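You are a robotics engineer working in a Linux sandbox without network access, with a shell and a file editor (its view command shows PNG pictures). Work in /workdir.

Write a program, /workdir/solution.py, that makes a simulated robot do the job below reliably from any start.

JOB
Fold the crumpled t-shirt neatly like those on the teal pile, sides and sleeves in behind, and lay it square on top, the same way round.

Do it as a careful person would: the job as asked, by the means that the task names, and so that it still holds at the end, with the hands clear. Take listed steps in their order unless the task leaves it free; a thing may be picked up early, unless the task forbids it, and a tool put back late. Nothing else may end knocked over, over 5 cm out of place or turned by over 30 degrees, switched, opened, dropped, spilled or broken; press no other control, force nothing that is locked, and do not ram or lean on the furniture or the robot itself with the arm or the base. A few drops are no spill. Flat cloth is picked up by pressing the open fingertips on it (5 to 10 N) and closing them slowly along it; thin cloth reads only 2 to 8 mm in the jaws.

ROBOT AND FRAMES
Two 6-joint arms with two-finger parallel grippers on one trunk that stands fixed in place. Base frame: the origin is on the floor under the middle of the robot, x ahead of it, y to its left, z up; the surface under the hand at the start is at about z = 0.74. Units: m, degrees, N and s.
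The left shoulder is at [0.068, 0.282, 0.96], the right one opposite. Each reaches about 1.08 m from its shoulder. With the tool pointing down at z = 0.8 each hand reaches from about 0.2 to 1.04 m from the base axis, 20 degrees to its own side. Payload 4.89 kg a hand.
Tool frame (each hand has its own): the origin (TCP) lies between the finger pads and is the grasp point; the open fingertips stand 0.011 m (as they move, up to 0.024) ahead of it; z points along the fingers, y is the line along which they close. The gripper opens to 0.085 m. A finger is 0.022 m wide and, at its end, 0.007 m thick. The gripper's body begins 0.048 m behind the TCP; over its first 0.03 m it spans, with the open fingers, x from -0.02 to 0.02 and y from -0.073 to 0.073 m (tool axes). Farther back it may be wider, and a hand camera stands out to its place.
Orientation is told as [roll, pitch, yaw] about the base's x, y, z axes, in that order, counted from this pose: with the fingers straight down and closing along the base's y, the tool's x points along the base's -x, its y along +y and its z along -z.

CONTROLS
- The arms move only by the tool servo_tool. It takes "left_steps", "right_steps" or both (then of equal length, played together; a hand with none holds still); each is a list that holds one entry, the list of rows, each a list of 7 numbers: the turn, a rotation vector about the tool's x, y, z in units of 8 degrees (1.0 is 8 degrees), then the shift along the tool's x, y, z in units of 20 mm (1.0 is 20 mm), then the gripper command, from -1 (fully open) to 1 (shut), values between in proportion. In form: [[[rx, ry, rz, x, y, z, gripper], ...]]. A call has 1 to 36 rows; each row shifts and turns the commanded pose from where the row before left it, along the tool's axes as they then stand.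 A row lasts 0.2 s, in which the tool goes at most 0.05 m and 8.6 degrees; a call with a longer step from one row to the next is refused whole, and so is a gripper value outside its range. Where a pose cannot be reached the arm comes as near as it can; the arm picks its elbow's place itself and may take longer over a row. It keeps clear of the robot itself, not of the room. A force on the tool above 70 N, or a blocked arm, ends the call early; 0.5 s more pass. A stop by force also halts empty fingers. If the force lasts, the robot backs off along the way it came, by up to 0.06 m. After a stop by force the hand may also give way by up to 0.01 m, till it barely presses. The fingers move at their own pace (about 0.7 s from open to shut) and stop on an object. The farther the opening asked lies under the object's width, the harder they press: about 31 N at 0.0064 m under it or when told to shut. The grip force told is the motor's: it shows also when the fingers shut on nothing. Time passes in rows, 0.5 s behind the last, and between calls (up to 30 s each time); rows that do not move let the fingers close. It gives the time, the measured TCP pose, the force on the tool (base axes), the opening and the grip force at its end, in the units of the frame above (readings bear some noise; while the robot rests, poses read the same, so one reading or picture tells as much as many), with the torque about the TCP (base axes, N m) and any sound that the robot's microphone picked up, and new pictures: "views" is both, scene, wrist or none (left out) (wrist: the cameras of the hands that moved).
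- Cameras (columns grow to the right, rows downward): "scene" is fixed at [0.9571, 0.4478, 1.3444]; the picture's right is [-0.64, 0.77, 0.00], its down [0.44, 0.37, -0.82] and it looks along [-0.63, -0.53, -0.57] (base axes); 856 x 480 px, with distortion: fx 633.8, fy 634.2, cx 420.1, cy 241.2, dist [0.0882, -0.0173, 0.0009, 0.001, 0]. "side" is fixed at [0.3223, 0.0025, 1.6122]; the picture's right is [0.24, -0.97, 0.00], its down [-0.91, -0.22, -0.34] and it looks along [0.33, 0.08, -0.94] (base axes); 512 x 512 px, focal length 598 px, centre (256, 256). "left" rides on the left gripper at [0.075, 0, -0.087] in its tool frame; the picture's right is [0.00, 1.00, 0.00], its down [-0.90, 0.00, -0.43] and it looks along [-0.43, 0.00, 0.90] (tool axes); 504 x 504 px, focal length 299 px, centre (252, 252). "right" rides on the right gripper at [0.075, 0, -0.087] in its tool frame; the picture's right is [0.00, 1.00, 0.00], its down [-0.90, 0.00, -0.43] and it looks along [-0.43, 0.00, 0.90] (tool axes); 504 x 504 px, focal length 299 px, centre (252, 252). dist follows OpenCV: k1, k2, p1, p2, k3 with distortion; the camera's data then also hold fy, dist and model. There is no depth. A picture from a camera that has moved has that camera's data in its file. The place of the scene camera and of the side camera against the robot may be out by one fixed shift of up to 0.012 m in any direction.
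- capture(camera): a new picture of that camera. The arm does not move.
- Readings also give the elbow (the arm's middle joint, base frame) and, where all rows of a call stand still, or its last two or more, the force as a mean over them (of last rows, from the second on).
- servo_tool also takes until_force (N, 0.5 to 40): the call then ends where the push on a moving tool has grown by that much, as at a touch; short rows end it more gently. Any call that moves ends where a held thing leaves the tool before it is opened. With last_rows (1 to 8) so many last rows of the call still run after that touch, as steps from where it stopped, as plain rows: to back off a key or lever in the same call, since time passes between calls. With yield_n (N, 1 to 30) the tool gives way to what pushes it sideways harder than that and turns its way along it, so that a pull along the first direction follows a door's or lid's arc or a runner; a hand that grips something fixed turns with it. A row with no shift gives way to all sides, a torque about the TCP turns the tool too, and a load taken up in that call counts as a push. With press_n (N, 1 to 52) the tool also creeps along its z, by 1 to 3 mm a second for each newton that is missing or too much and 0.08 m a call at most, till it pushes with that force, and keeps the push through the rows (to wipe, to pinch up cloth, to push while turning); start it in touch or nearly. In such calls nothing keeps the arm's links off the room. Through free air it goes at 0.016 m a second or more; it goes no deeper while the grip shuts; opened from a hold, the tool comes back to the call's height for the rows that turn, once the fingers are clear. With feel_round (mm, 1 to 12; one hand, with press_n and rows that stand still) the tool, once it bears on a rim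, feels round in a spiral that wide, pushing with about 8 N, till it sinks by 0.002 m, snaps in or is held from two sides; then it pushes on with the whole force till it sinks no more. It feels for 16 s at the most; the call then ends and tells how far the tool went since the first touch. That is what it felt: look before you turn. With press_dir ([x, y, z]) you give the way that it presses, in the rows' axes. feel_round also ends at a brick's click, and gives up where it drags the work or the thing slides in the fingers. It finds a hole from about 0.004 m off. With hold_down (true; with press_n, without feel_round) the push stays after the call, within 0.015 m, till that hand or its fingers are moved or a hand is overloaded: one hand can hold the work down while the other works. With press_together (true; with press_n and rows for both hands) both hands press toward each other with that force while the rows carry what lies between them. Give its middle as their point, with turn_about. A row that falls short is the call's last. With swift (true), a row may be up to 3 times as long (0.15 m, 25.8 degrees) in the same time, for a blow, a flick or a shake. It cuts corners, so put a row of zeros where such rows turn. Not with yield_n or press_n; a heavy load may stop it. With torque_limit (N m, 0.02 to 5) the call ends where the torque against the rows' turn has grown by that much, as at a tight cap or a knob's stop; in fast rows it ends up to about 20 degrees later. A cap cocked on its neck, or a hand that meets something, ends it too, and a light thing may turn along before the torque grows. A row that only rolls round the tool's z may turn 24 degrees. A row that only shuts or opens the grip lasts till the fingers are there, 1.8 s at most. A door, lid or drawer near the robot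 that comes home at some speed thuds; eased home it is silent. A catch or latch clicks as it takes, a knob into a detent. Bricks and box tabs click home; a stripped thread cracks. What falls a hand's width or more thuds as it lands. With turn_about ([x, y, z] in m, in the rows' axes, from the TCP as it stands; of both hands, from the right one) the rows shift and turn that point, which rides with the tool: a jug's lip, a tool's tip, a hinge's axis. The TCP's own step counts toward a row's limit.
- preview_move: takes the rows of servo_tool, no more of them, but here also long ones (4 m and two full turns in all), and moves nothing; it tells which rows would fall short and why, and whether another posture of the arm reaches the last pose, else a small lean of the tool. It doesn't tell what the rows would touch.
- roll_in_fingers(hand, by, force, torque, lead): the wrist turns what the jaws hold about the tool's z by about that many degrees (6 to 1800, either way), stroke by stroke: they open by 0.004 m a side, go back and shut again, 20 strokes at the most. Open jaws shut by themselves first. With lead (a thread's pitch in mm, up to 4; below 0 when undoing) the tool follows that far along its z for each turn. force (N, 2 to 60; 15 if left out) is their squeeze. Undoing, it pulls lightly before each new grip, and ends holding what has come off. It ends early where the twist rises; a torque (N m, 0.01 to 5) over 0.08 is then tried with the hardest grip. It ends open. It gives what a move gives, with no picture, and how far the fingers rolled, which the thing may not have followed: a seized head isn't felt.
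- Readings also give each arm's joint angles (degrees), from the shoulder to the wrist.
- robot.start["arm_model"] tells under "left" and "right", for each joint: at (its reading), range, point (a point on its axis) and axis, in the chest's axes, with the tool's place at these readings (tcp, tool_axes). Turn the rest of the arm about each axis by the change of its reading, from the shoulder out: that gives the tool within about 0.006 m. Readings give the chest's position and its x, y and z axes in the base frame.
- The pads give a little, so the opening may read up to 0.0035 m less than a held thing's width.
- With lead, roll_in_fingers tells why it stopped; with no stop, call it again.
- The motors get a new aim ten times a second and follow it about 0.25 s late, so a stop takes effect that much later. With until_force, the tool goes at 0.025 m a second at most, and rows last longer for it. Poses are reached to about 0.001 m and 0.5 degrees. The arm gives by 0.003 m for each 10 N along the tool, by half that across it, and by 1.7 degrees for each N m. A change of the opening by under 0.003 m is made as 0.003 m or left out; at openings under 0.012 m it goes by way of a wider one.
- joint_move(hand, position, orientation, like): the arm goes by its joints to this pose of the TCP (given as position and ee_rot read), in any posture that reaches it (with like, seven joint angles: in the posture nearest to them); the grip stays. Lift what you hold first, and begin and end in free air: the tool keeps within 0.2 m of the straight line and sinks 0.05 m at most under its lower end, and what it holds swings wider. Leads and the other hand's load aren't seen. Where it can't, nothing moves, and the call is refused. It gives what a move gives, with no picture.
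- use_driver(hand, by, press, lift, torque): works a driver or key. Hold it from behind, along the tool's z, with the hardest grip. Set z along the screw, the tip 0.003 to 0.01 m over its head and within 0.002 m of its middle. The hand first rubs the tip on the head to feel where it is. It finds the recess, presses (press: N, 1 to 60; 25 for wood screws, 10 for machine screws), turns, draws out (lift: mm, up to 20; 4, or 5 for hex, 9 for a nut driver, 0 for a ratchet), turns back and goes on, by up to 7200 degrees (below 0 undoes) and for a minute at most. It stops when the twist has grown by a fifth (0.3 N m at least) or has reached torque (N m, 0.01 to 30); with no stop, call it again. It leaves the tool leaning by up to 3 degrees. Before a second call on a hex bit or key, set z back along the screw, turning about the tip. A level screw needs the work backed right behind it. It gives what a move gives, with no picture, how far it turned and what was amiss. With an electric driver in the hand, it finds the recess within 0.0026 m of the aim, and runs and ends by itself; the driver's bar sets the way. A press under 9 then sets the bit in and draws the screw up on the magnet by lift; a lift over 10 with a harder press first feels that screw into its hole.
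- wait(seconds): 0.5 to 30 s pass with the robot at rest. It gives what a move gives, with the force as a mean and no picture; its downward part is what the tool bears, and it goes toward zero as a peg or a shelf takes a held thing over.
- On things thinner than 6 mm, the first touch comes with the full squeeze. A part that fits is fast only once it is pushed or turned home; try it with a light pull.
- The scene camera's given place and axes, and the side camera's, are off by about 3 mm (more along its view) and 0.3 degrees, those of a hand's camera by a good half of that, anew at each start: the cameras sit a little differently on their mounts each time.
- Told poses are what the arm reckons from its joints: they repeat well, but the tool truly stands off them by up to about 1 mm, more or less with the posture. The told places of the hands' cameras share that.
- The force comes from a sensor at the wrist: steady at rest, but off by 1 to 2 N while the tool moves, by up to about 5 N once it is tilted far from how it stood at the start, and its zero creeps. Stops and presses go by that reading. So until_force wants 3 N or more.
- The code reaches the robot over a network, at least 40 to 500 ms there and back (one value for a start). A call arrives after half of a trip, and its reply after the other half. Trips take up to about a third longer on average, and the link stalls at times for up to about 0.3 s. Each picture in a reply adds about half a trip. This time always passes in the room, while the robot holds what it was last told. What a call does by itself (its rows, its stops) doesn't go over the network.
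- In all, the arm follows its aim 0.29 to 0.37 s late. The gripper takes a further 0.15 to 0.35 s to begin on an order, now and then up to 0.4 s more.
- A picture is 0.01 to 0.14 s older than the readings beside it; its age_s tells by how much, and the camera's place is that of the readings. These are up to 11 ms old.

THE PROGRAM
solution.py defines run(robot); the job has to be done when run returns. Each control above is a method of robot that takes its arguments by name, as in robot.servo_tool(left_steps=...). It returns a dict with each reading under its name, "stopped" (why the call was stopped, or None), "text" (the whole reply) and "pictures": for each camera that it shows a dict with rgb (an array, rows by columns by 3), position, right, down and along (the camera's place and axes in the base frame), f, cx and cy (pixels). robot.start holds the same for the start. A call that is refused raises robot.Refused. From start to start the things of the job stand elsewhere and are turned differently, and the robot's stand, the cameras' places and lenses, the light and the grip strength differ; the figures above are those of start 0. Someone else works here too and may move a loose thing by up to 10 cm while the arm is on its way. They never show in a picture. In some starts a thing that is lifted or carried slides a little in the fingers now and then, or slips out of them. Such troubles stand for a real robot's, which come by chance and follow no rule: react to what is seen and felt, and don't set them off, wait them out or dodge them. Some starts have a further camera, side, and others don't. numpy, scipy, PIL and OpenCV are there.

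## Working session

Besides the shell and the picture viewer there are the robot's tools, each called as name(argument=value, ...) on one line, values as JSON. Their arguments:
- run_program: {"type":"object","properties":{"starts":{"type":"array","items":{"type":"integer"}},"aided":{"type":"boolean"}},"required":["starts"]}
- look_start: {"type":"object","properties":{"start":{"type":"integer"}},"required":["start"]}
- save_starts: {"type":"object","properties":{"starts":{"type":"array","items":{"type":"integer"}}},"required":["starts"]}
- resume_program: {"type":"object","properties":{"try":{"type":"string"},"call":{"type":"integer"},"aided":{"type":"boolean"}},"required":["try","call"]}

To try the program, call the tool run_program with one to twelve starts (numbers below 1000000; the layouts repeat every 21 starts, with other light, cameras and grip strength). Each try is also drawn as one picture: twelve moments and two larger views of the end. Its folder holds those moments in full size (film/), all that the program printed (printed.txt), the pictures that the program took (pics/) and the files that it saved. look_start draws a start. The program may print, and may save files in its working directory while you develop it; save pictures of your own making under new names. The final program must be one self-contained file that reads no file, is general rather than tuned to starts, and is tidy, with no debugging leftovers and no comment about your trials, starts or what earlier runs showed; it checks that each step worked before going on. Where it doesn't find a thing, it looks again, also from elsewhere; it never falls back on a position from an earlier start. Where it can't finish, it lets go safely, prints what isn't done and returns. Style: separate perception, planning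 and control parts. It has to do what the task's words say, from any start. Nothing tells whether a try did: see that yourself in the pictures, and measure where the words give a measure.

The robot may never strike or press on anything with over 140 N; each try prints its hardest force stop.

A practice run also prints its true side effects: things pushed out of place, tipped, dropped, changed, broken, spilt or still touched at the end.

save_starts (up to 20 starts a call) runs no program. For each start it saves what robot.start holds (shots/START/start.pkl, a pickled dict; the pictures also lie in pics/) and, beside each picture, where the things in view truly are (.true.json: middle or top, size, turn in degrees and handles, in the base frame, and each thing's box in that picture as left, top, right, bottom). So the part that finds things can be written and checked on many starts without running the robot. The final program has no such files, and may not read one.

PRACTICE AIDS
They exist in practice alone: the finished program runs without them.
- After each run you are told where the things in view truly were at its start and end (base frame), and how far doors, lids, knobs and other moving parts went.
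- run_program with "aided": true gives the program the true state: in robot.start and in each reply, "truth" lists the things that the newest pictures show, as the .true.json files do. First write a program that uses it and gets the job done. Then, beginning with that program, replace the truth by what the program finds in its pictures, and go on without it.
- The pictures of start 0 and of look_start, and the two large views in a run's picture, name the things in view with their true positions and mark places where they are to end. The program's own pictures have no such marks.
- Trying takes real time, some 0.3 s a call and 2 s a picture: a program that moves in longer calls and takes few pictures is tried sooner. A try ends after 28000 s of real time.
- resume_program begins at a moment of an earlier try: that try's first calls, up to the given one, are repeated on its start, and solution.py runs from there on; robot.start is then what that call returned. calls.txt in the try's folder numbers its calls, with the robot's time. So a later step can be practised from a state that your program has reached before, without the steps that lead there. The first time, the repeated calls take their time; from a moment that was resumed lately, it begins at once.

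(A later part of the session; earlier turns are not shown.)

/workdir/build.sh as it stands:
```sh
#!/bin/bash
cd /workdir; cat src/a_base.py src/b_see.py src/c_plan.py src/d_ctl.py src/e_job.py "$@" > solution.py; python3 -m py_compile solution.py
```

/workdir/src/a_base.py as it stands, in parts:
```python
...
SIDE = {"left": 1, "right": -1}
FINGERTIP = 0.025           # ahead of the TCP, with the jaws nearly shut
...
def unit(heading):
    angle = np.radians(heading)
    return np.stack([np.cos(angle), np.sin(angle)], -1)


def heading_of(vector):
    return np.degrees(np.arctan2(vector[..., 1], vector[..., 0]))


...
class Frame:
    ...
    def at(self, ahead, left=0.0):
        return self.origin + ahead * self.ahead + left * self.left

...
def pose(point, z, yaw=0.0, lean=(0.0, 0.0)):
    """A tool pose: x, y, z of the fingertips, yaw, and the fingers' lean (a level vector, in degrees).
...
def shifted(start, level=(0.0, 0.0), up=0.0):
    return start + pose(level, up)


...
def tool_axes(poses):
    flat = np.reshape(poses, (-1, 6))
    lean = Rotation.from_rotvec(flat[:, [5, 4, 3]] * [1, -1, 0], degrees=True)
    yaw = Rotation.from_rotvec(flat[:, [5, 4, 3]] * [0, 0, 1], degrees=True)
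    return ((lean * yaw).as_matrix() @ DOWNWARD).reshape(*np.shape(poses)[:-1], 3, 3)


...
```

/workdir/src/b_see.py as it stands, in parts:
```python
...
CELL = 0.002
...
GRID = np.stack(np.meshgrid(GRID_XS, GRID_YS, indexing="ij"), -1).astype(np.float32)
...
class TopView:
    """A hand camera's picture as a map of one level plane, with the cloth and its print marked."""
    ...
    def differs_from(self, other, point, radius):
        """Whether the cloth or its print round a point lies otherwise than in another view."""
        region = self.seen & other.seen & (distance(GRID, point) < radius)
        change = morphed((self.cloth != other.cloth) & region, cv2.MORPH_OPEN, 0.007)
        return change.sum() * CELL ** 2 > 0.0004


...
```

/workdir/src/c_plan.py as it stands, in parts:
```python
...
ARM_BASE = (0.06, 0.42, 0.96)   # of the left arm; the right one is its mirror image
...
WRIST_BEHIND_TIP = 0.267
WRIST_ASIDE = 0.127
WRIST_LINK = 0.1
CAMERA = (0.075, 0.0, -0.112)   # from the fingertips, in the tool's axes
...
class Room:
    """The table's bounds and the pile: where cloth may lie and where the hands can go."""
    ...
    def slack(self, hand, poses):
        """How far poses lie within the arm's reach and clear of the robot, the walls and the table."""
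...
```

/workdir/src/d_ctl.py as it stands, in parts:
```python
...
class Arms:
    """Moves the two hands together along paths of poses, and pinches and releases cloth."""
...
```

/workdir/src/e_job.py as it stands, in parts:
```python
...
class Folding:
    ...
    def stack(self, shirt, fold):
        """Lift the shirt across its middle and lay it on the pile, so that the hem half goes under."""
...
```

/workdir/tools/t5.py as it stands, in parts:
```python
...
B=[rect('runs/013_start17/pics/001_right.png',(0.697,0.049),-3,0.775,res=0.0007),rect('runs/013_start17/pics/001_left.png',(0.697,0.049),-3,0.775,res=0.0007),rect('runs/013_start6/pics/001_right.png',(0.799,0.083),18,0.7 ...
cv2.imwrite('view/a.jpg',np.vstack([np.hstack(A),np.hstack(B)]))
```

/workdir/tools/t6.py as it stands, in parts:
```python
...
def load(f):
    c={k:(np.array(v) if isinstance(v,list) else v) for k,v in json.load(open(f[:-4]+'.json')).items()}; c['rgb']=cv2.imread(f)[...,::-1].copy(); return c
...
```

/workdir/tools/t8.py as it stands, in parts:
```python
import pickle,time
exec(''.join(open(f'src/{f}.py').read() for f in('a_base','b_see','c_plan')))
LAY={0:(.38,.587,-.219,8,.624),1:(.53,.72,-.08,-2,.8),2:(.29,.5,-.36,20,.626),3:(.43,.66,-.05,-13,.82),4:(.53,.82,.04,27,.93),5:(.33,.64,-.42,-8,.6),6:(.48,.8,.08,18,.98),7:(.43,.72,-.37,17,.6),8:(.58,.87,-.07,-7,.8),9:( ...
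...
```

```bash
cd /workdir; cat > tools/p1.py <<'EOF'
import pickle,time
def run(robot):
    rng=np.random.default_rng(int(abs(robot.start['left_position'][0])*1e4)); room=Room(); arms=Arms(robot,room); out=[]; t0=time.time()
    def rows(h,path):
        path=np.vstack([arms.at(h),path]); axes=tool_axes(path); back=axes[:-1].transpose(0,2,1)
        turns=Rotation.from_matrix(back@axes[1:]).as_rotvec(degrees=True)
        shifts=np.einsum("nij,nj->ni",back,np.diff(path[:,:3]-FINGERTIP*axes[...,2],axis=0))
        return [np.column_stack([turns/8,shifts/0.02,np.full(len(turns),0.1)]).tolist()]
    while time.time()-t0<200 and len(out)<500:
        def lean(): return unit(rng.uniform(0,360))*rng.choice([0,0,15,30,45])
        L=pose((rng.uniform(.45,1.05),rng.uniform(-.15,.6)),rng.choice([.75,.78,.9,1.0,1.1,1.25]),rng.choice([0,0,-90,90,45]),lean())
        R=pose((rng.uniform(.35,L[0]+.05),0),rng.choice([.75,.78,.9,1.0,1.1,1.25]),rng.choice([0,0,90,45]),lean())
        if room.slack('left',L)<0.01: continue
        ys=L[1]-0.42+0.018*np.arange(34)
        P=np.array([shifted(R,(0,y)) for y in ys]); ok=room.slack('right',P)>0.01
        if not ok[0]: continue
        n=len(ok) if ok.all() else int(np.argmin(ok))
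        if n<12: continue
        P=np.vstack([pose((.5,-.45),1.0),P[:n]])
        try: r=robot.preview_move(left_steps=rows('left',[arms.at('left')]+[L]*n),right_steps=rows('right',P))
        except robot.Refused as e: print('ref',e); continue
        out.append((L,P,r['text']))
        if len(out)<8: print(r['text'][:500])
    pickle.dump(out,open('prev.pkl','wb')); print(len(out),time.time()-t0)
EOF
./build.sh tools/p1.py
```

```text
(no output)
```

run_program(starts=[0,1,3], aided=true)

```text
start 0: the program ran to its end; ended at 141 s after 389 calls; force stops 0; side effects: none; picture: runs/015_start0/film.png
truly, at the start (base frame, m): teal t-shirt middle [0.633, 0.031, 0.766], its own corners (two of the hem, then the upper outer ends) [[0.579, 0.006, 0.746], [0.603, 0.054, 0.742], [0.644, -0.002, 0.741], [0.627, 0.177, 0.747]], the middle of its top edge [0.672, 0.071, 0.742], 20% lying open; folded teal t-shirt middle [0.587, -0.219, 0.771], turned -82.0 degrees; folded teal t-shirt middle [0.599, -0.207, 0.75], turned -84.0 degrees
truly, at the end (base frame, m): teal t-shirt middle [0.633, 0.031, 0.766], its own corners (two of the hem, then the upper outer ends) [[0.579, 0.006, 0.746], [0.603, 0.054, 0.742], [0.644, -0.002, 0.741], [0.627, 0.177, 0.747]], the middle of its top edge [0.672, 0.071, 0.742], 20% lying open; folded teal t-shirt middle [0.587, -0.219, 0.771], turned -82.0 degrees; folded teal t-shirt middle [0.599, -0.207, 0.75], turned -84.0 degrees
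every row is in reach
every row is in reach
right hand would fall short: row 27, 28, 29, 30, 31, 32, 33, 34, 35 (row 27: the arm would meet the other arm; short by 0.011 m and 0.0 degrees; another posture of the arm reaches the last pose)
every row is in reach
every row is in reach
right hand would fall short: row 17, 18, 19, 20, 21, 22, 23, 24, 25, 26, 27, 28, 29, 30, 31, 32, 33, 34, 35 (row 17: the arm would meet the other arm; short by 0.018 m and 0.0 degrees; no clear posture reaches the last pose from here; it does with the tool turned by [15.0, 1.0, 3.0] degrees about the base axes)
every row is in reach
389 200.40939712524414

start 1: the program ran to its end; ended at 66 s after 445 calls; force stops 0; side effects: none; picture: runs/015_start1/film.png
truly, at the start (base frame, m): teal t-shirt middle [0.838, 0.317, 0.766], its own corners (two of the hem, then the upper outer ends) [[0.778, 0.314, 0.746], [0.819, 0.349, 0.742], [0.836, 0.282, 0.741], [0.886, 0.455, 0.747]], the middle of its top edge [0.889, 0.339, 0.742], 20% lying open; folded teal t-shirt middle [0.716, -0.076, 0.771], turned -92.0 degrees; folded teal t-shirt middle [0.725, -0.074, 0.75], turned -94.0 degrees
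truly, at the end (base frame, m): teal t-shirt middle [0.838, 0.317, 0.766], its own corners (two of the hem, then the upper outer ends) [[0.778, 0.314, 0.746], [0.819, 0.349, 0.742], [0.836, 0.282, 0.741], [0.886, 0.455, 0.747]], the middle of its top edge [0.889, 0.339, 0.742], 20% lying open; folded teal t-shirt middle [0.716, -0.076, 0.771], turned -92.0 degrees; folded teal t-shirt middle [0.725, -0.074, 0.75], turned -94.0 degrees
every row is in reach
right hand would fall short: row 27, 28, 29, 30, 31, 32, 33, 34, 35 (row 27: the arm would meet the other arm; short by 0.006 m and 0.0 degrees; another posture of the arm reaches the last pose)
right hand would fall short: row 25, 26, 27, 28, 29, 30, 31, 32, 33, 34, 35 (row 25: the arm would meet the other arm; short by 0.012 m and 0.0 degrees; another posture of the arm reaches the last pose)
every row is in reach
every row is in reach
right hand would fall short: row 27, 28, 29, 30, 31, 32, 33, 34, 35 (row 27: the arm would meet the other arm; short by 0.017 m and 0.0 degrees; another posture of the arm reaches the last pose)
every row is in reach
445 200.308851480484

start 3: the program ran to its end; ended at 51 s after 460 calls; force stops 0; side effects: none; picture: runs/015_start3/film.png
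truly, at the start (base frame, m): teal t-shirt middle [0.707, 0.321, 0.766], its own corners (two of the hem, then the upper outer ends) [[0.656, 0.289, 0.746], [0.675, 0.34, 0.742], [0.722, 0.289, 0.741], [0.682, 0.465, 0.747]], the middle of its top edge [0.74, 0.365, 0.742], 20% lying open; folded teal t-shirt middle [0.655, -0.054, 0.771], turned -103.0 degrees; folded teal t-shirt middle [0.665, -0.056, 0.75], turned -106.0 degrees
truly, at the end (base frame, m): teal t-shirt middle [0.707, 0.321, 0.766], its own corners (two of the hem, then the upper outer ends) [[0.656, 0.289, 0.746], [0.675, 0.34, 0.742], [0.722, 0.289, 0.741], [0.682, 0.465, 0.747]], the middle of its top edge [0.74, 0.365, 0.742], 20% lying open; folded teal t-shirt middle [0.655, -0.054, 0.771], turned -103.0 degrees; folded teal t-shirt middle [0.665, -0.056, 0.75], turned -106.0 degrees
every row is in reach
right hand would fall short: row 24, 25, 26, 27, 28, 29, 30, 31, 32, 33, 34, 35 (row 24: the arm would meet the other arm; short by 0.011 m and 0.0 degrees; another posture of the arm reaches the last pose)
right hand would fall short: row 24, 25, 26, 27, 28, 29, 30, 31, 32, 33, 34, 35 (row 24: the arm would meet the other arm; short by 0.019 m and 0.0 degrees; another posture of the arm reaches the last pose)
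every row is in reach
right hand would fall short: row 13, 14, 15, 16, 17, 18, 19, 20, 21, 22, 23, 24, 25 (row 13: the arm would meet the other arm; short by 0.008 m and 0.0 degrees; another posture of the arm reaches the last pose)
right hand would fall short: row 22, 23, 24, 25, 26, 27, 28, 29, 30, 31, 32, 33 (row 22: the arm would meet the other arm; short by 0.009 m and 0.0 degrees; another posture of the arm reaches the last pose)
every row is in reach
460 200.39797568321228
```

```bash
cd /workdir; cat > tools/t9.py <<'EOF'
import pickle,glob,re,sys
exec(open('src/a_base.py').read()); exec(open('src/c_plan.py').read())
from scipy.optimize import least_squares
def skel(hand,poses):
    axes=tool_axes(poses); along=axes[...,2]; base=np.multiply(ARM_BASE,(1,SIDE[hand],1))
    wrist=poses[...,:3]-WRIST_BEHIND_TIP*along; arm=wrist-base; radius=np.hypot(arm[...,0],arm[...,1])
    plane=heading_of(arm)+SIDE[hand]*np.degrees(np.arcsin(np.minimum(1,WRIST_ASIDE/radius)))
    outward,normal=(np.insert(unit(plane+t),2,0,-1) for t in (0,90))
    link=np.cross(along,normal); w2=wrist-WRIST_LINK*link/np.linalg.norm(link,axis=-1,keepdims=True)
    inner=-SIDE[hand]*normal; w1=w2-WRIST_ASIDE*inner
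    r=((w1-base)*outward).sum(-1); z=w1[...,2]-base[2]; d=np.hypot(r,z)
    a=np.arctan2(z,r)+np.arccos(np.clip((.425**2+d*d-.392**2)/(2*.425*d),-1,1))
    e=base+.425*(np.cos(a)[...,None]*outward+np.sin(a)[...,None]*np.array([0,0,1]))
    return np.stack([base+.138*inner,e+.138*inner,e,w1,w2,wrist,poses[...,:3]-.15*along,poses[...,:3]-.03*along,poses[...,:3]+axes@CAMERA],-2)
SEG=[(0,1),(1,1),(1,2),(2,3),(3,4),(4,5),(5,6),(6,7),(8,8)]; NAME='upper elbowin elbow fore w1 w2 w3 hand cam'.split()
t=np.linspace(0,1,14)[:,None]
def dists(L,R):
    A=np.array([L[i]+t*(L[j]-L[i]) for i,j in SEG]); B=np.array([R[i]+t*(R[j]-R[i]) for i,j in SEG])
    return np.linalg.norm(A[:,None,:,None]-B[None,:,None,:],axis=-1).min((2,3))
hit=[];free=[];info=[]
for f in glob.glob('runs/015_*/prev.pkl'):
    for L,P,txt in pickle.load(open(f,'rb')):
        SL=skel('left',L)
        if txt.startswith('every'): free+=[dists(SL,skel('right',p)) for p in P[1::4]]; continue
        m=re.search(r'right hand would fall short: row (\d+).*\(row (\d+): the arm would meet the other arm; short by ([\d.]+) m',txt)
        if not m or 'left hand' in txt or int(m[1])<4: continue
        p=shifted(P[int(m[1])-1],(0,-float(m[3]))); hit.append(dists(SL,skel('right',p))); info.append((L,p))
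hit=np.array(hit); free=np.array(free); print(len(hit),len(free))
g=lambda D,r:(D-r[:,None]-r[None,:]).reshape(len(D),-1)
res=least_squares(lambda r:np.concatenate([g(hit,r).min(1),np.minimum(0,g(free,r).min(1))]),np.full(9,.065),loss='soft_l1',f_scale=.01)
r=res.x; print(dict(zip(NAME,r.round(3)))); e=g(hit,r).min(1); print(np.percentile(e,[1,5,25,50,75,95,99]).round(3),np.percentile(g(free,r).min(1),[0,.5,2]).round(3))
k=g(hit,r).argmin(1)
for u in np.unique(k): print(NAME[u//9],NAME[u%9],(k==u).sum(),np.percentile(e[k==u],[0,10,50,90,100]).round(3))
EOF
python3 tools/t9.py
```

```text
661 4015
{'upper': np.float64(0.088), 'elbowin': np.float64(0.07), 'elbow': np.float64(0.023), 'fore': np.float64(0.049), 'w1': np.float64(0.054), 'w2': np.float64(0.038), 'w3': np.float64(0.047), 'hand': np.float64(0.037), 'cam': np.float64(0.011)}
[-0.052 -0.035 -0.012  0.001  0.013  0.031  0.045] [-0.059 -0.009  0.013]
upper w1 30 [-0.052 -0.032 -0.016  0.003  0.032]
upper w3 86 [-0.049 -0.031  0.003  0.02   0.033]
upper hand 19 [-0.027  0.008  0.029  0.045  0.058]
upper cam 6 [-0.009 -0.007  0.002  0.009  0.012]
fore w3 21 [-0.014 -0.013  0.004  0.01   0.015]
fore hand 9 [-0.022 -0.01   0.004  0.015  0.021]
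w1 fore 1 [0.008 0.008 0.008 0.008 0.008]
w1 w1 11 [-0.002  0.001  0.013  0.02   0.021]
w1 w3 122 [-0.021 -0.018 -0.004  0.016  0.038]
w1 hand 43 [-0.035 -0.014  0.009  0.029  0.035]
w2 w3 3 [-0.005 -0.005 -0.004  0.     0.001]
w3 w1 8 [-0.019 -0.018  0.005  0.018  0.029]
w3 w3 107 [-0.042 -0.014 -0.002  0.016  0.028]
w3 hand 47 [-0.073 -0.034  0.006  0.032  0.054]
w3 cam 2 [-0.046 -0.04  -0.017  0.006  0.012]
hand fore 2 [-0.019 -0.018 -0.013 -0.009 -0.008]
hand w1 17 [-0.01  -0.008  0.018  0.047  0.05 ]
hand w3 59 [-0.046 -0.022  0.01   0.033  0.049]
hand hand 13 [-0.066 -0.064 -0.048 -0.034 -0.023]
cam w1 11 [-0.007 -0.007  0.016  0.029  0.031]
cam w2 1 [0.011 0.011 0.011 0.011 0.011]
cam w3 29 [-0.028 -0.007  0.005  0.014  0.032]
cam hand 14 [-0.039 -0.036 -0.021 -0.009 -0.004]
```

```bash
cd /workdir; cat > tools/t10.py <<'EOF'
src=open('tools/t9.py').read(); exec(src[:src.index('SEG=')])
hit=[];free=[]
def ext(hand,p):
    S=skel(hand,p); ax=tool_axes(p); return np.vstack([S,p[:3],p[:3]+ax[:,0],p[:3]+ax[:,1]])
for f in glob.glob('runs/015_*/prev.pkl'):
    for L,P,txt in pickle.load(open(f,'rb')):
        SL=ext('left',L)
        if txt.startswith('every'): free+=[(SL,ext('right',p)) for p in P[1::3]]; continue
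        m=re.search(r'right hand would fall short: row (\d+).*\(row (\d+): the arm would meet the other arm; short by ([\d.]+) m',txt)
        if not m or 'left hand' in txt or int(m[1])<4: continue
        p=shifted(P[int(m[1])-1],(0,-float(m[3]))); hit.append((SL,ext('right',p)))
        free+=[(SL,ext('right',p)) for p in P[1:int(m[1])-2][::-3][:3]]
hit=np.array(hit); free=np.array(free); pickle.dump((hit,free),open('tools/coll.pkl','wb'))
# capsules with free ends: (i,j,t0,t1,r)
C=[(0,1,0,1,.07),(1,2,0,1,.06),(2,3,0,1,.05),(3,4,-.3,1,.05),(4,5,-.3,1,.05),(5,9,-.1,.35,.05),(5,9,.4,.6,.04),(5,9,.65,.9,.04),(6,8,.9,1,.02)]
t=np.linspace(0,1,7)
def gaps(D,x):
    x=x.reshape(-1,3); W=np.zeros((len(C)*len(t),12)); R=np.repeat(x[:,2],len(t))
    for k,(c,(t0,t1,r)) in enumerate(zip(C,x)):
        s=t0+t*(t1-t0); W[k*len(t):(k+1)*len(t),c[0]]=1-s; W[k*len(t):(k+1)*len(t),c[1]]=s
    A=W@D[:,0]; B=W@D[:,1]; d=np.sqrt(np.maximum((A*A).sum(-1)[:,:,None]+(B*B).sum(-1)[:,None]-2*A@B.transpose(0,2,1),0))
    return (d-R[:,None]-R[None]).reshape(len(D),-1)
x0=np.array([c[2:] for c in C]).ravel(); free=free[gaps(free,x0).min(1)<.06]; print(len(free))
res=least_squares(lambda x:np.concatenate([gaps(hit,x).min(1),np.minimum(0,gaps(free,x).min(1)),.002*(x-x0)]),x0,loss='soft_l1',f_scale=.01,x_scale=np.tile([1,1,.1],len(C)),max_nfev=25)
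print(res.x.reshape(-1,3).round(3)); G=gaps(hit,res.x); e=G.min(1); print(np.percentile(e,[1,5,25,50,75,95,99]).round(3),np.percentile(gaps(free,res.x).min(1),[0,.5,2]).round(3))
k=G.argmin(1); n=len(C)*len(t); k=(k//n//len(t))*10+k%n//len(t)
for u in np.unique(k): print(u//10,u%10,(k==u).sum(),np.percentile(e[k==u],[0,10,50,90,100]).round(3))
EOF
time python3 tools/t10.py
```

```text
1906
[[-0.093  0.98   0.088]
 [ 0.     1.     0.06 ]
 [ 0.034  1.071  0.048]
 [-0.013  0.774  0.066]
 [-0.262  0.896  0.043]
 [-0.087  0.463  0.044]
 [ 0.373  0.508  0.013]
 [ 0.193  0.852  0.03 ]
 [ 1.373  1.373 -0.006]]
[-0.045 -0.026 -0.006  0.001  0.015  0.037  0.045] [-0.052 -0.034 -0.018]
0 3 2 [0.002 0.002 0.003 0.004 0.005]
0 4 23 [-0.042 -0.017 -0.006  0.01   0.018]
0 5 90 [-0.047 -0.031  0.006  0.021  0.042]
0 7 18 [-0.016  0.019  0.039  0.053  0.066]
0 8 6 [-0.012 -0.006  0.007  0.019  0.023]
2 5 22 [-0.011 -0.008 -0.004  0.008  0.017]
2 7 8 [0.001 0.003 0.02  0.027 0.033]
3 3 1 [-0.008 -0.008 -0.008 -0.008 -0.008]
3 5 4 [-0.001  0.     0.007  0.029  0.037]
3 7 9 [-0.025 -0.009  0.007  0.017  0.025]
4 2 5 [-0.008 -0.007 -0.004 -0.002 -0.001]
4 3 7 [-0.008 -0.006 -0.003 -0.001  0.002]
4 5 139 [-0.009 -0.006 -0.003  0.017  0.035]
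4 7 29 [-0.017 -0.001  0.021  0.044  0.045]
5 2 1 [-0.001 -0.001 -0.001 -0.001 -0.001]
5 3 2 [0.018 0.02  0.027 0.035 0.037]
5 4 9 [-0.008 -0.006 -0.003  0.003  0.017]
5 5 133 [-0.059 -0.017 -0.002  0.022  0.043]
5 7 37 [-0.058 -0.023  0.016  0.034  0.042]
5 8 1 [0.017 0.017 0.017 0.017 0.017]
7 2 3 [-0.001 -0.001  0.     0.028  0.035]
7 3 7 [-0.015 -0.007  0.009  0.038  0.044]
7 4 10 [-0.001  0.004  0.027  0.037  0.038]
7 5 47 [-0.037 -0.016  0.013  0.032  0.042]
7 7 9 [-0.05  -0.05  -0.038 -0.027 -0.022]
8 2 3 [0.009 0.01  0.011 0.011 0.012]
8 3 7 [-0.017 -0.012 -0.007  0.012  0.015]
8 4 4 [-0.01  -0.007  0.009  0.023  0.025]
8 5 22 [-0.016 -0.009  0.006  0.014  0.014]
8 7 3 [-0.018 -0.017 -0.013  0.012  0.018]
real	1m7.698s
user	0m46.075s
sys	0m23.599s
```

```bash
cd /workdir; cat > tools/t11.py <<'EOF'
import pickle,numpy as np
from scipy.optimize import least_squares
hit,free=pickle.load(open('tools/coll.pkl','rb'))
C=[(0,1,0,1,.085),(2,3,0,1,.05),(3,4,0,.8,.06),(4,5,-.26,.9,.045)]
T=np.array([(0,0,.267,.05),(0,0,.21,.045),(0,0,.16,.04),(0,0.03,.08,.04),(0,-0.03,.08,.04),(0,0,.02,.03),(.08,0,.11,.03),(-.06,0,.16,.03)])
t=np.linspace(0,1,8)
def gaps(D,x):
    c=x[:3*len(C)].reshape(-1,3); s=x[3*len(C):].reshape(-1,4); W=[];R=[]
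    for (i,j,*_),(t0,t1,r) in zip(C,c):
        for u in t0+t*(t1-t0): w=np.zeros(12); w[i]=1-u; w[j]=u; W.append(w); R.append(r)
    for a,b,h,r in s:
        w=np.zeros(12); w[10]=a; w[11]=b; w[5]=h/.267; w[9]=1-w.sum(); W.append(w); R.append(r)
    W=np.array(W); R=np.array(R); A=W@D[:,0]; B=W@D[:,1]; d=np.sqrt(np.maximum((A*A).sum(-1)[:,:,None]+(B*B).sum(-1)[:,None]-2*A@B.transpose(0,2,1),0))
    return (d-R[:,None]-R[None]).reshape(len(D),-1)
x0=np.concatenate([np.array([c[2:] for c in C]).ravel(),T.ravel()]); free=free[gaps(free,x0).min(1)<.05]; print(len(free))
res=least_squares(lambda x:np.concatenate([gaps(hit,x).min(1),np.minimum(0,gaps(free,x).min(1)),.02*(x-x0)]),x0,loss='soft_l1',f_scale=.01,x_scale='jac',max_nfev=30)
x=res.x; print(x[:12].reshape(-1,3).round(3)); print(x[12:].reshape(-1,4).round(3)); G=gaps(hit,x); e=G.min(1); print(np.percentile(e,[1,5,25,50,75,95,99]).round(3),np.percentile(gaps(free,x).min(1),[0,.5,2]).round(3))
k=G.argmin(1); n=40; f=lambda i:np.where(i<32,i//8,i-28); k=f(k//n)*100+f(k%n)
for u in np.unique(k):
  if (k==u).sum()>5: print(u//100,u%100,(k==u).sum(),np.percentile(e[k==u],[0,10,50,90,100]).round(3))
EOF
time python3 tools/t11.py
```

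```text
1840
[[-0.728  0.957  0.09 ]
 [ 0.04   1.072  0.046]
 [-0.162  0.831  0.058]
 [-0.282  1.016  0.04 ]]
[[-0.    -0.001  0.295  0.041]
 [-0.002  0.002  0.216  0.04 ]
 [-0.014 -0.04   0.36  -0.03 ]
 [-0.003  0.075  0.086  0.012]
 [-0.001 -0.064  0.06   0.018]
 [-0.004  0.05   0.019  0.011]
 [ 0.092 -0.004  0.117  0.009]
 [-0.048  0.011  0.132  0.013]]
[-0.037 -0.01  -0.002  0.     0.005  0.013  0.02 ] [-0.034 -0.016 -0.007]
0 3 26 [-0.04  -0.019 -0.002  0.012  0.017]
0 4 43 [-0.041 -0.035  0.001  0.015  0.018]
0 5 15 [-0.038 -0.032  0.008  0.014  0.014]
0 7 19 [-0.028 -0.007  0.008  0.016  0.023]
0 9 11 [-0.031 -0.008  0.009  0.015  0.02 ]
0 10 10 [-0.006 -0.005  0.011  0.014  0.023]
0 11 7 [0.004 0.004 0.012 0.014 0.016]
1 4 11 [-0.005 -0.003 -0.001 -0.     0.001]
1 7 7 [-0.01  -0.009  0.003  0.008  0.008]
1 9 7 [-0.01  -0.005  0.     0.021  0.027]
1 11 6 [-0.008 -0.005 -0.001  0.003  0.005]
2 9 7 [-0.015 -0.013  0.002  0.006  0.007]
3 1 8 [-0.005 -0.003  0.     0.004  0.008]
3 3 46 [-0.003 -0.002 -0.001  0.001  0.008]
3 4 40 [-0.007 -0.002 -0.     0.002  0.003]
3 5 22 [-0.004 -0.003  0.001  0.007  0.009]
3 7 27 [-0.01  -0.006 -0.001  0.008  0.015]
3 8 10 [-0.002 -0.001  0.009  0.019  0.02 ]
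3 9 17 [-0.007 -0.003 -0.001  0.004  0.005]
3 11 40 [-0.006 -0.005 -0.001  0.009  0.017]
4 3 13 [-0.004 -0.002  0.     0.002  0.01 ]
4 4 10 [-0.003 -0.003 -0.     0.002  0.002]
4 5 6 [-0.004 -0.004 -0.002 -0.     0.   ]
4 7 9 [-0.005 -0.002  0.004  0.01   0.013]
4 11 9 [-0.007 -0.004  0.005  0.015  0.021]
5 4 6 [-0.001 -0.     0.002  0.006  0.01 ]
5 5 13 [-0.005 -0.004 -0.001  0.001  0.001]
5 7 15 [-0.011 -0.005 -0.001  0.008  0.011]
5 11 8 [-0.018 -0.01  -0.002  0.002  0.003]
8 2 7 [-0.007 -0.004 -0.001  0.011  0.019]
8 3 16 [-0.006 -0.004 -0.     0.006  0.009]
8 4 17 [-0.007 -0.003  0.004  0.013  0.034]
8 5 11 [-0.004 -0.003  0.002  0.01   0.014]
9 3 7 [-0.002  0.002  0.009  0.01   0.01 ]
10 1 6 [-0.004 -0.003 -0.     0.008  0.013]
10 3 16 [-0.005 -0.001  0.001  0.005  0.007]
10 4 8 [-0.009 -0.004  0.006  0.009  0.01 ]
10 5 14 [-0.007 -0.005 -0.     0.005  0.014]
real	0m47.085s
user	0m37.968s
sys	0m11.646s
```

```bash
cd /workdir; cat tools/t6.py | head -12; cat > tools/t12.py <<'EOF'
import json,sys
for f in 'a_base b_see'.split(): exec(open(f'src/{f}.py').read())
def load(f):
    c=json.load(open(f[:-4]+'.json')); c={k:(np.array(v) if isinstance(v,list) else v) for k,v in c.items()}; c['rgb']=cv2.imread(f)[...,::-1]; return c
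T=[(2,'012_right','014_right',(.504,.165)),(2,'032_right','033_right',(.513,.16)),(2,'073_right','074_right',(.543,.081)),(6,'095_left','096_left',(.812,.321)),(6,'095_left','096_right',(.511,.321)),(7,'013_right','015_right',(.53,.13)),(7,'072_right','075_left',(.532,.261)),(7,'072_right','075_right',(.494,-.022)),(8,'040_left','042_left',(.917,.217)),(8,'040_left','042_right',(.608,.227))]
ims=[]
for s,a,b,p in T:
    A=TopView(load(f'runs/014_start{s}/pics/{a}.png'),.745); B=TopView(load(f'runs/014_start{s}/pics/{b}.png'),.745,False)
    i,j=np.rint((np.array(p)-GRID[0,0])/CELL).astype(int); w=np.s_[i-60:i+60,j-60:j+60]
    im=np.dstack([A.cloth[w]*200,B.cloth[w]*200,(~B.seen[w])*120]).astype(np.uint8); im=cv2.resize(im[::-1,::-1],None,fx=2.5,fy=2.5,interpolation=0); cv2.circle(im,(150,150),62,(255,255,255))
    cv2.putText(im,f'{s} {b} {B.differs_from(A,p,.05)}',(3,14),0,.5,(255,255,255)); ims.append(im)
cv2.imwrite('view/a.jpg',np.vstack([np.hstack(ims[:5]),np.hstack(ims[5:])]))
EOF
python3 tools/t12.py
```

```text
import json,glob,time,pickle
exec(open('src/a_base.py').read()+open('src/b_see.py').read())
def load(f):
    c={k:(np.array(v) if isinstance(v,list) else v) for k,v in json.load(open(f[:-4]+'.json')).items()}; c['rgb']=cv2.imread(f)[...,::-1].copy(); return c
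def fs(f): return None if f is None else (f.origin.round(3).tolist(),round(float(f.heading),1))
if __name__=='__main__':
  for d in sorted(glob.glob('runs/013_*')):
    t=time.time(); L,R=load(d+'/pics/001_left.png'),load(d+'/pics/001_right.png')
    pl,pr=find_pile(L),find_pile(R); pile=pr or pl
    s=Shirt(L,pile)
    print(d,fs(pl),fs(pr),s.area.round(3),s.middle.round(3),s.whole,fs(s.mark),np.round(find_table(L,s.middle),3),round(time.time()-t,1))
  pile=Frame((0.587,-0.219),8)
```

View /workdir/view/a.jpg

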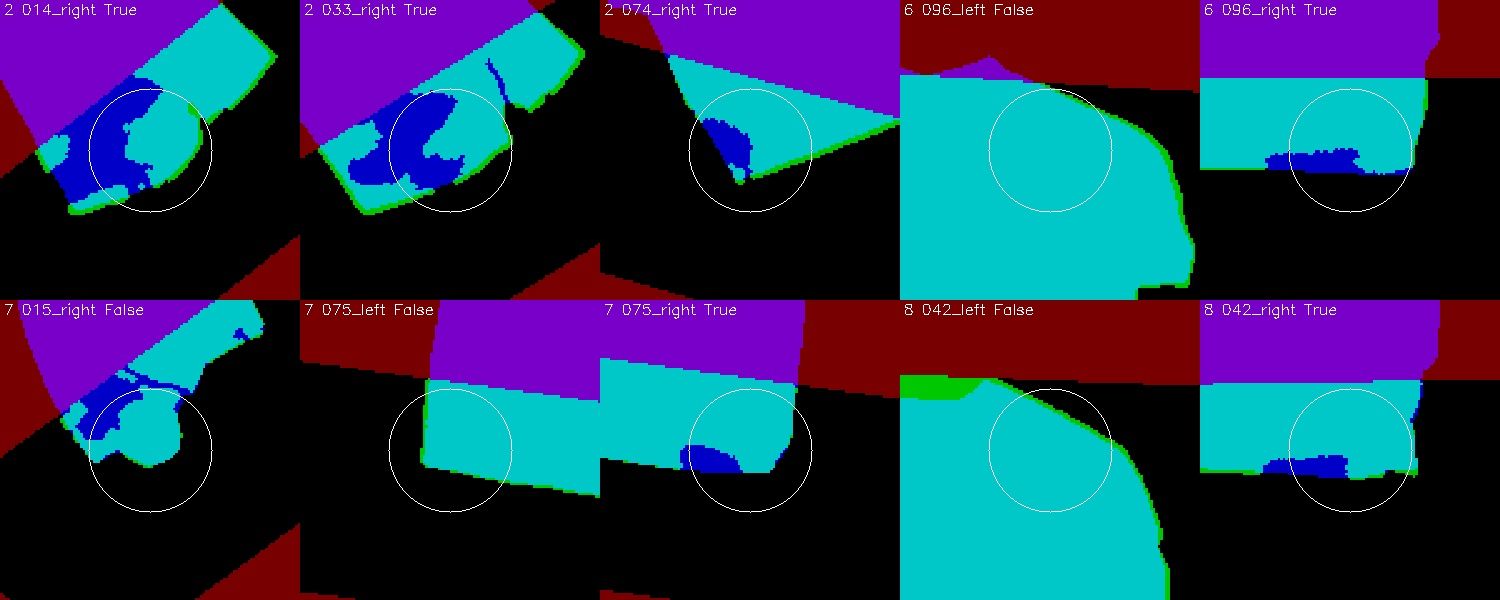

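```bash
cd /workdir; cat > tools/t13.py <<'EOF'
import glob,cv2,numpy as np
ims=[]
for d in sorted(glob.glob('runs/014_*'))+sorted(glob.glob('runs/013_*'))[:6]:
  for h in ('left','right'):
    H=np.zeros((150,200))
    for f in glob.glob(d+f'/pics/*_{h}.png'):
        a=cv2.GaussianBlur(cv2.imread(f).astype(np.float32),(0,0),.8)[:283]+1; b,g,r=a.reshape(-1,3).T; k=g>8
        H+=np.histogram2d((b/g)[k],(2*r/(g+b))[k],(150,200),((0,1.5),(0,2)))[0]
    im=cv2.applyColorMap(np.uint8(np.clip(np.log1p(H)*28,0,255)),cv2.COLORMAP_JET); im=cv2.resize(im,None,fx=1.4,fy=1.4)
    cv2.rectangle(im,(0,int(83*1.4)),(int(70*1.4),int(127*1.4)),(255,255,255)); cv2.putText(im,d[5:]+h,(2,12),0,.45,(255,255,255)); ims.append(im)
cv2.imwrite('view/a.jpg',np.vstack([np.hstack(ims[i:i+6]) for i in range(0,len(ims),6)]))
im=cv2.imread('runs/014_start2/pics/033_right.png'); print(im[200:260:10,260][:,::-1])
EOF
python3 tools/t13.py
```

```text
[[ 9 21 17]
 [11 25 21]
 [11 27 23]
 [ 9 20 16]
 [ 9 14 12]
 [10 21 16]]
```

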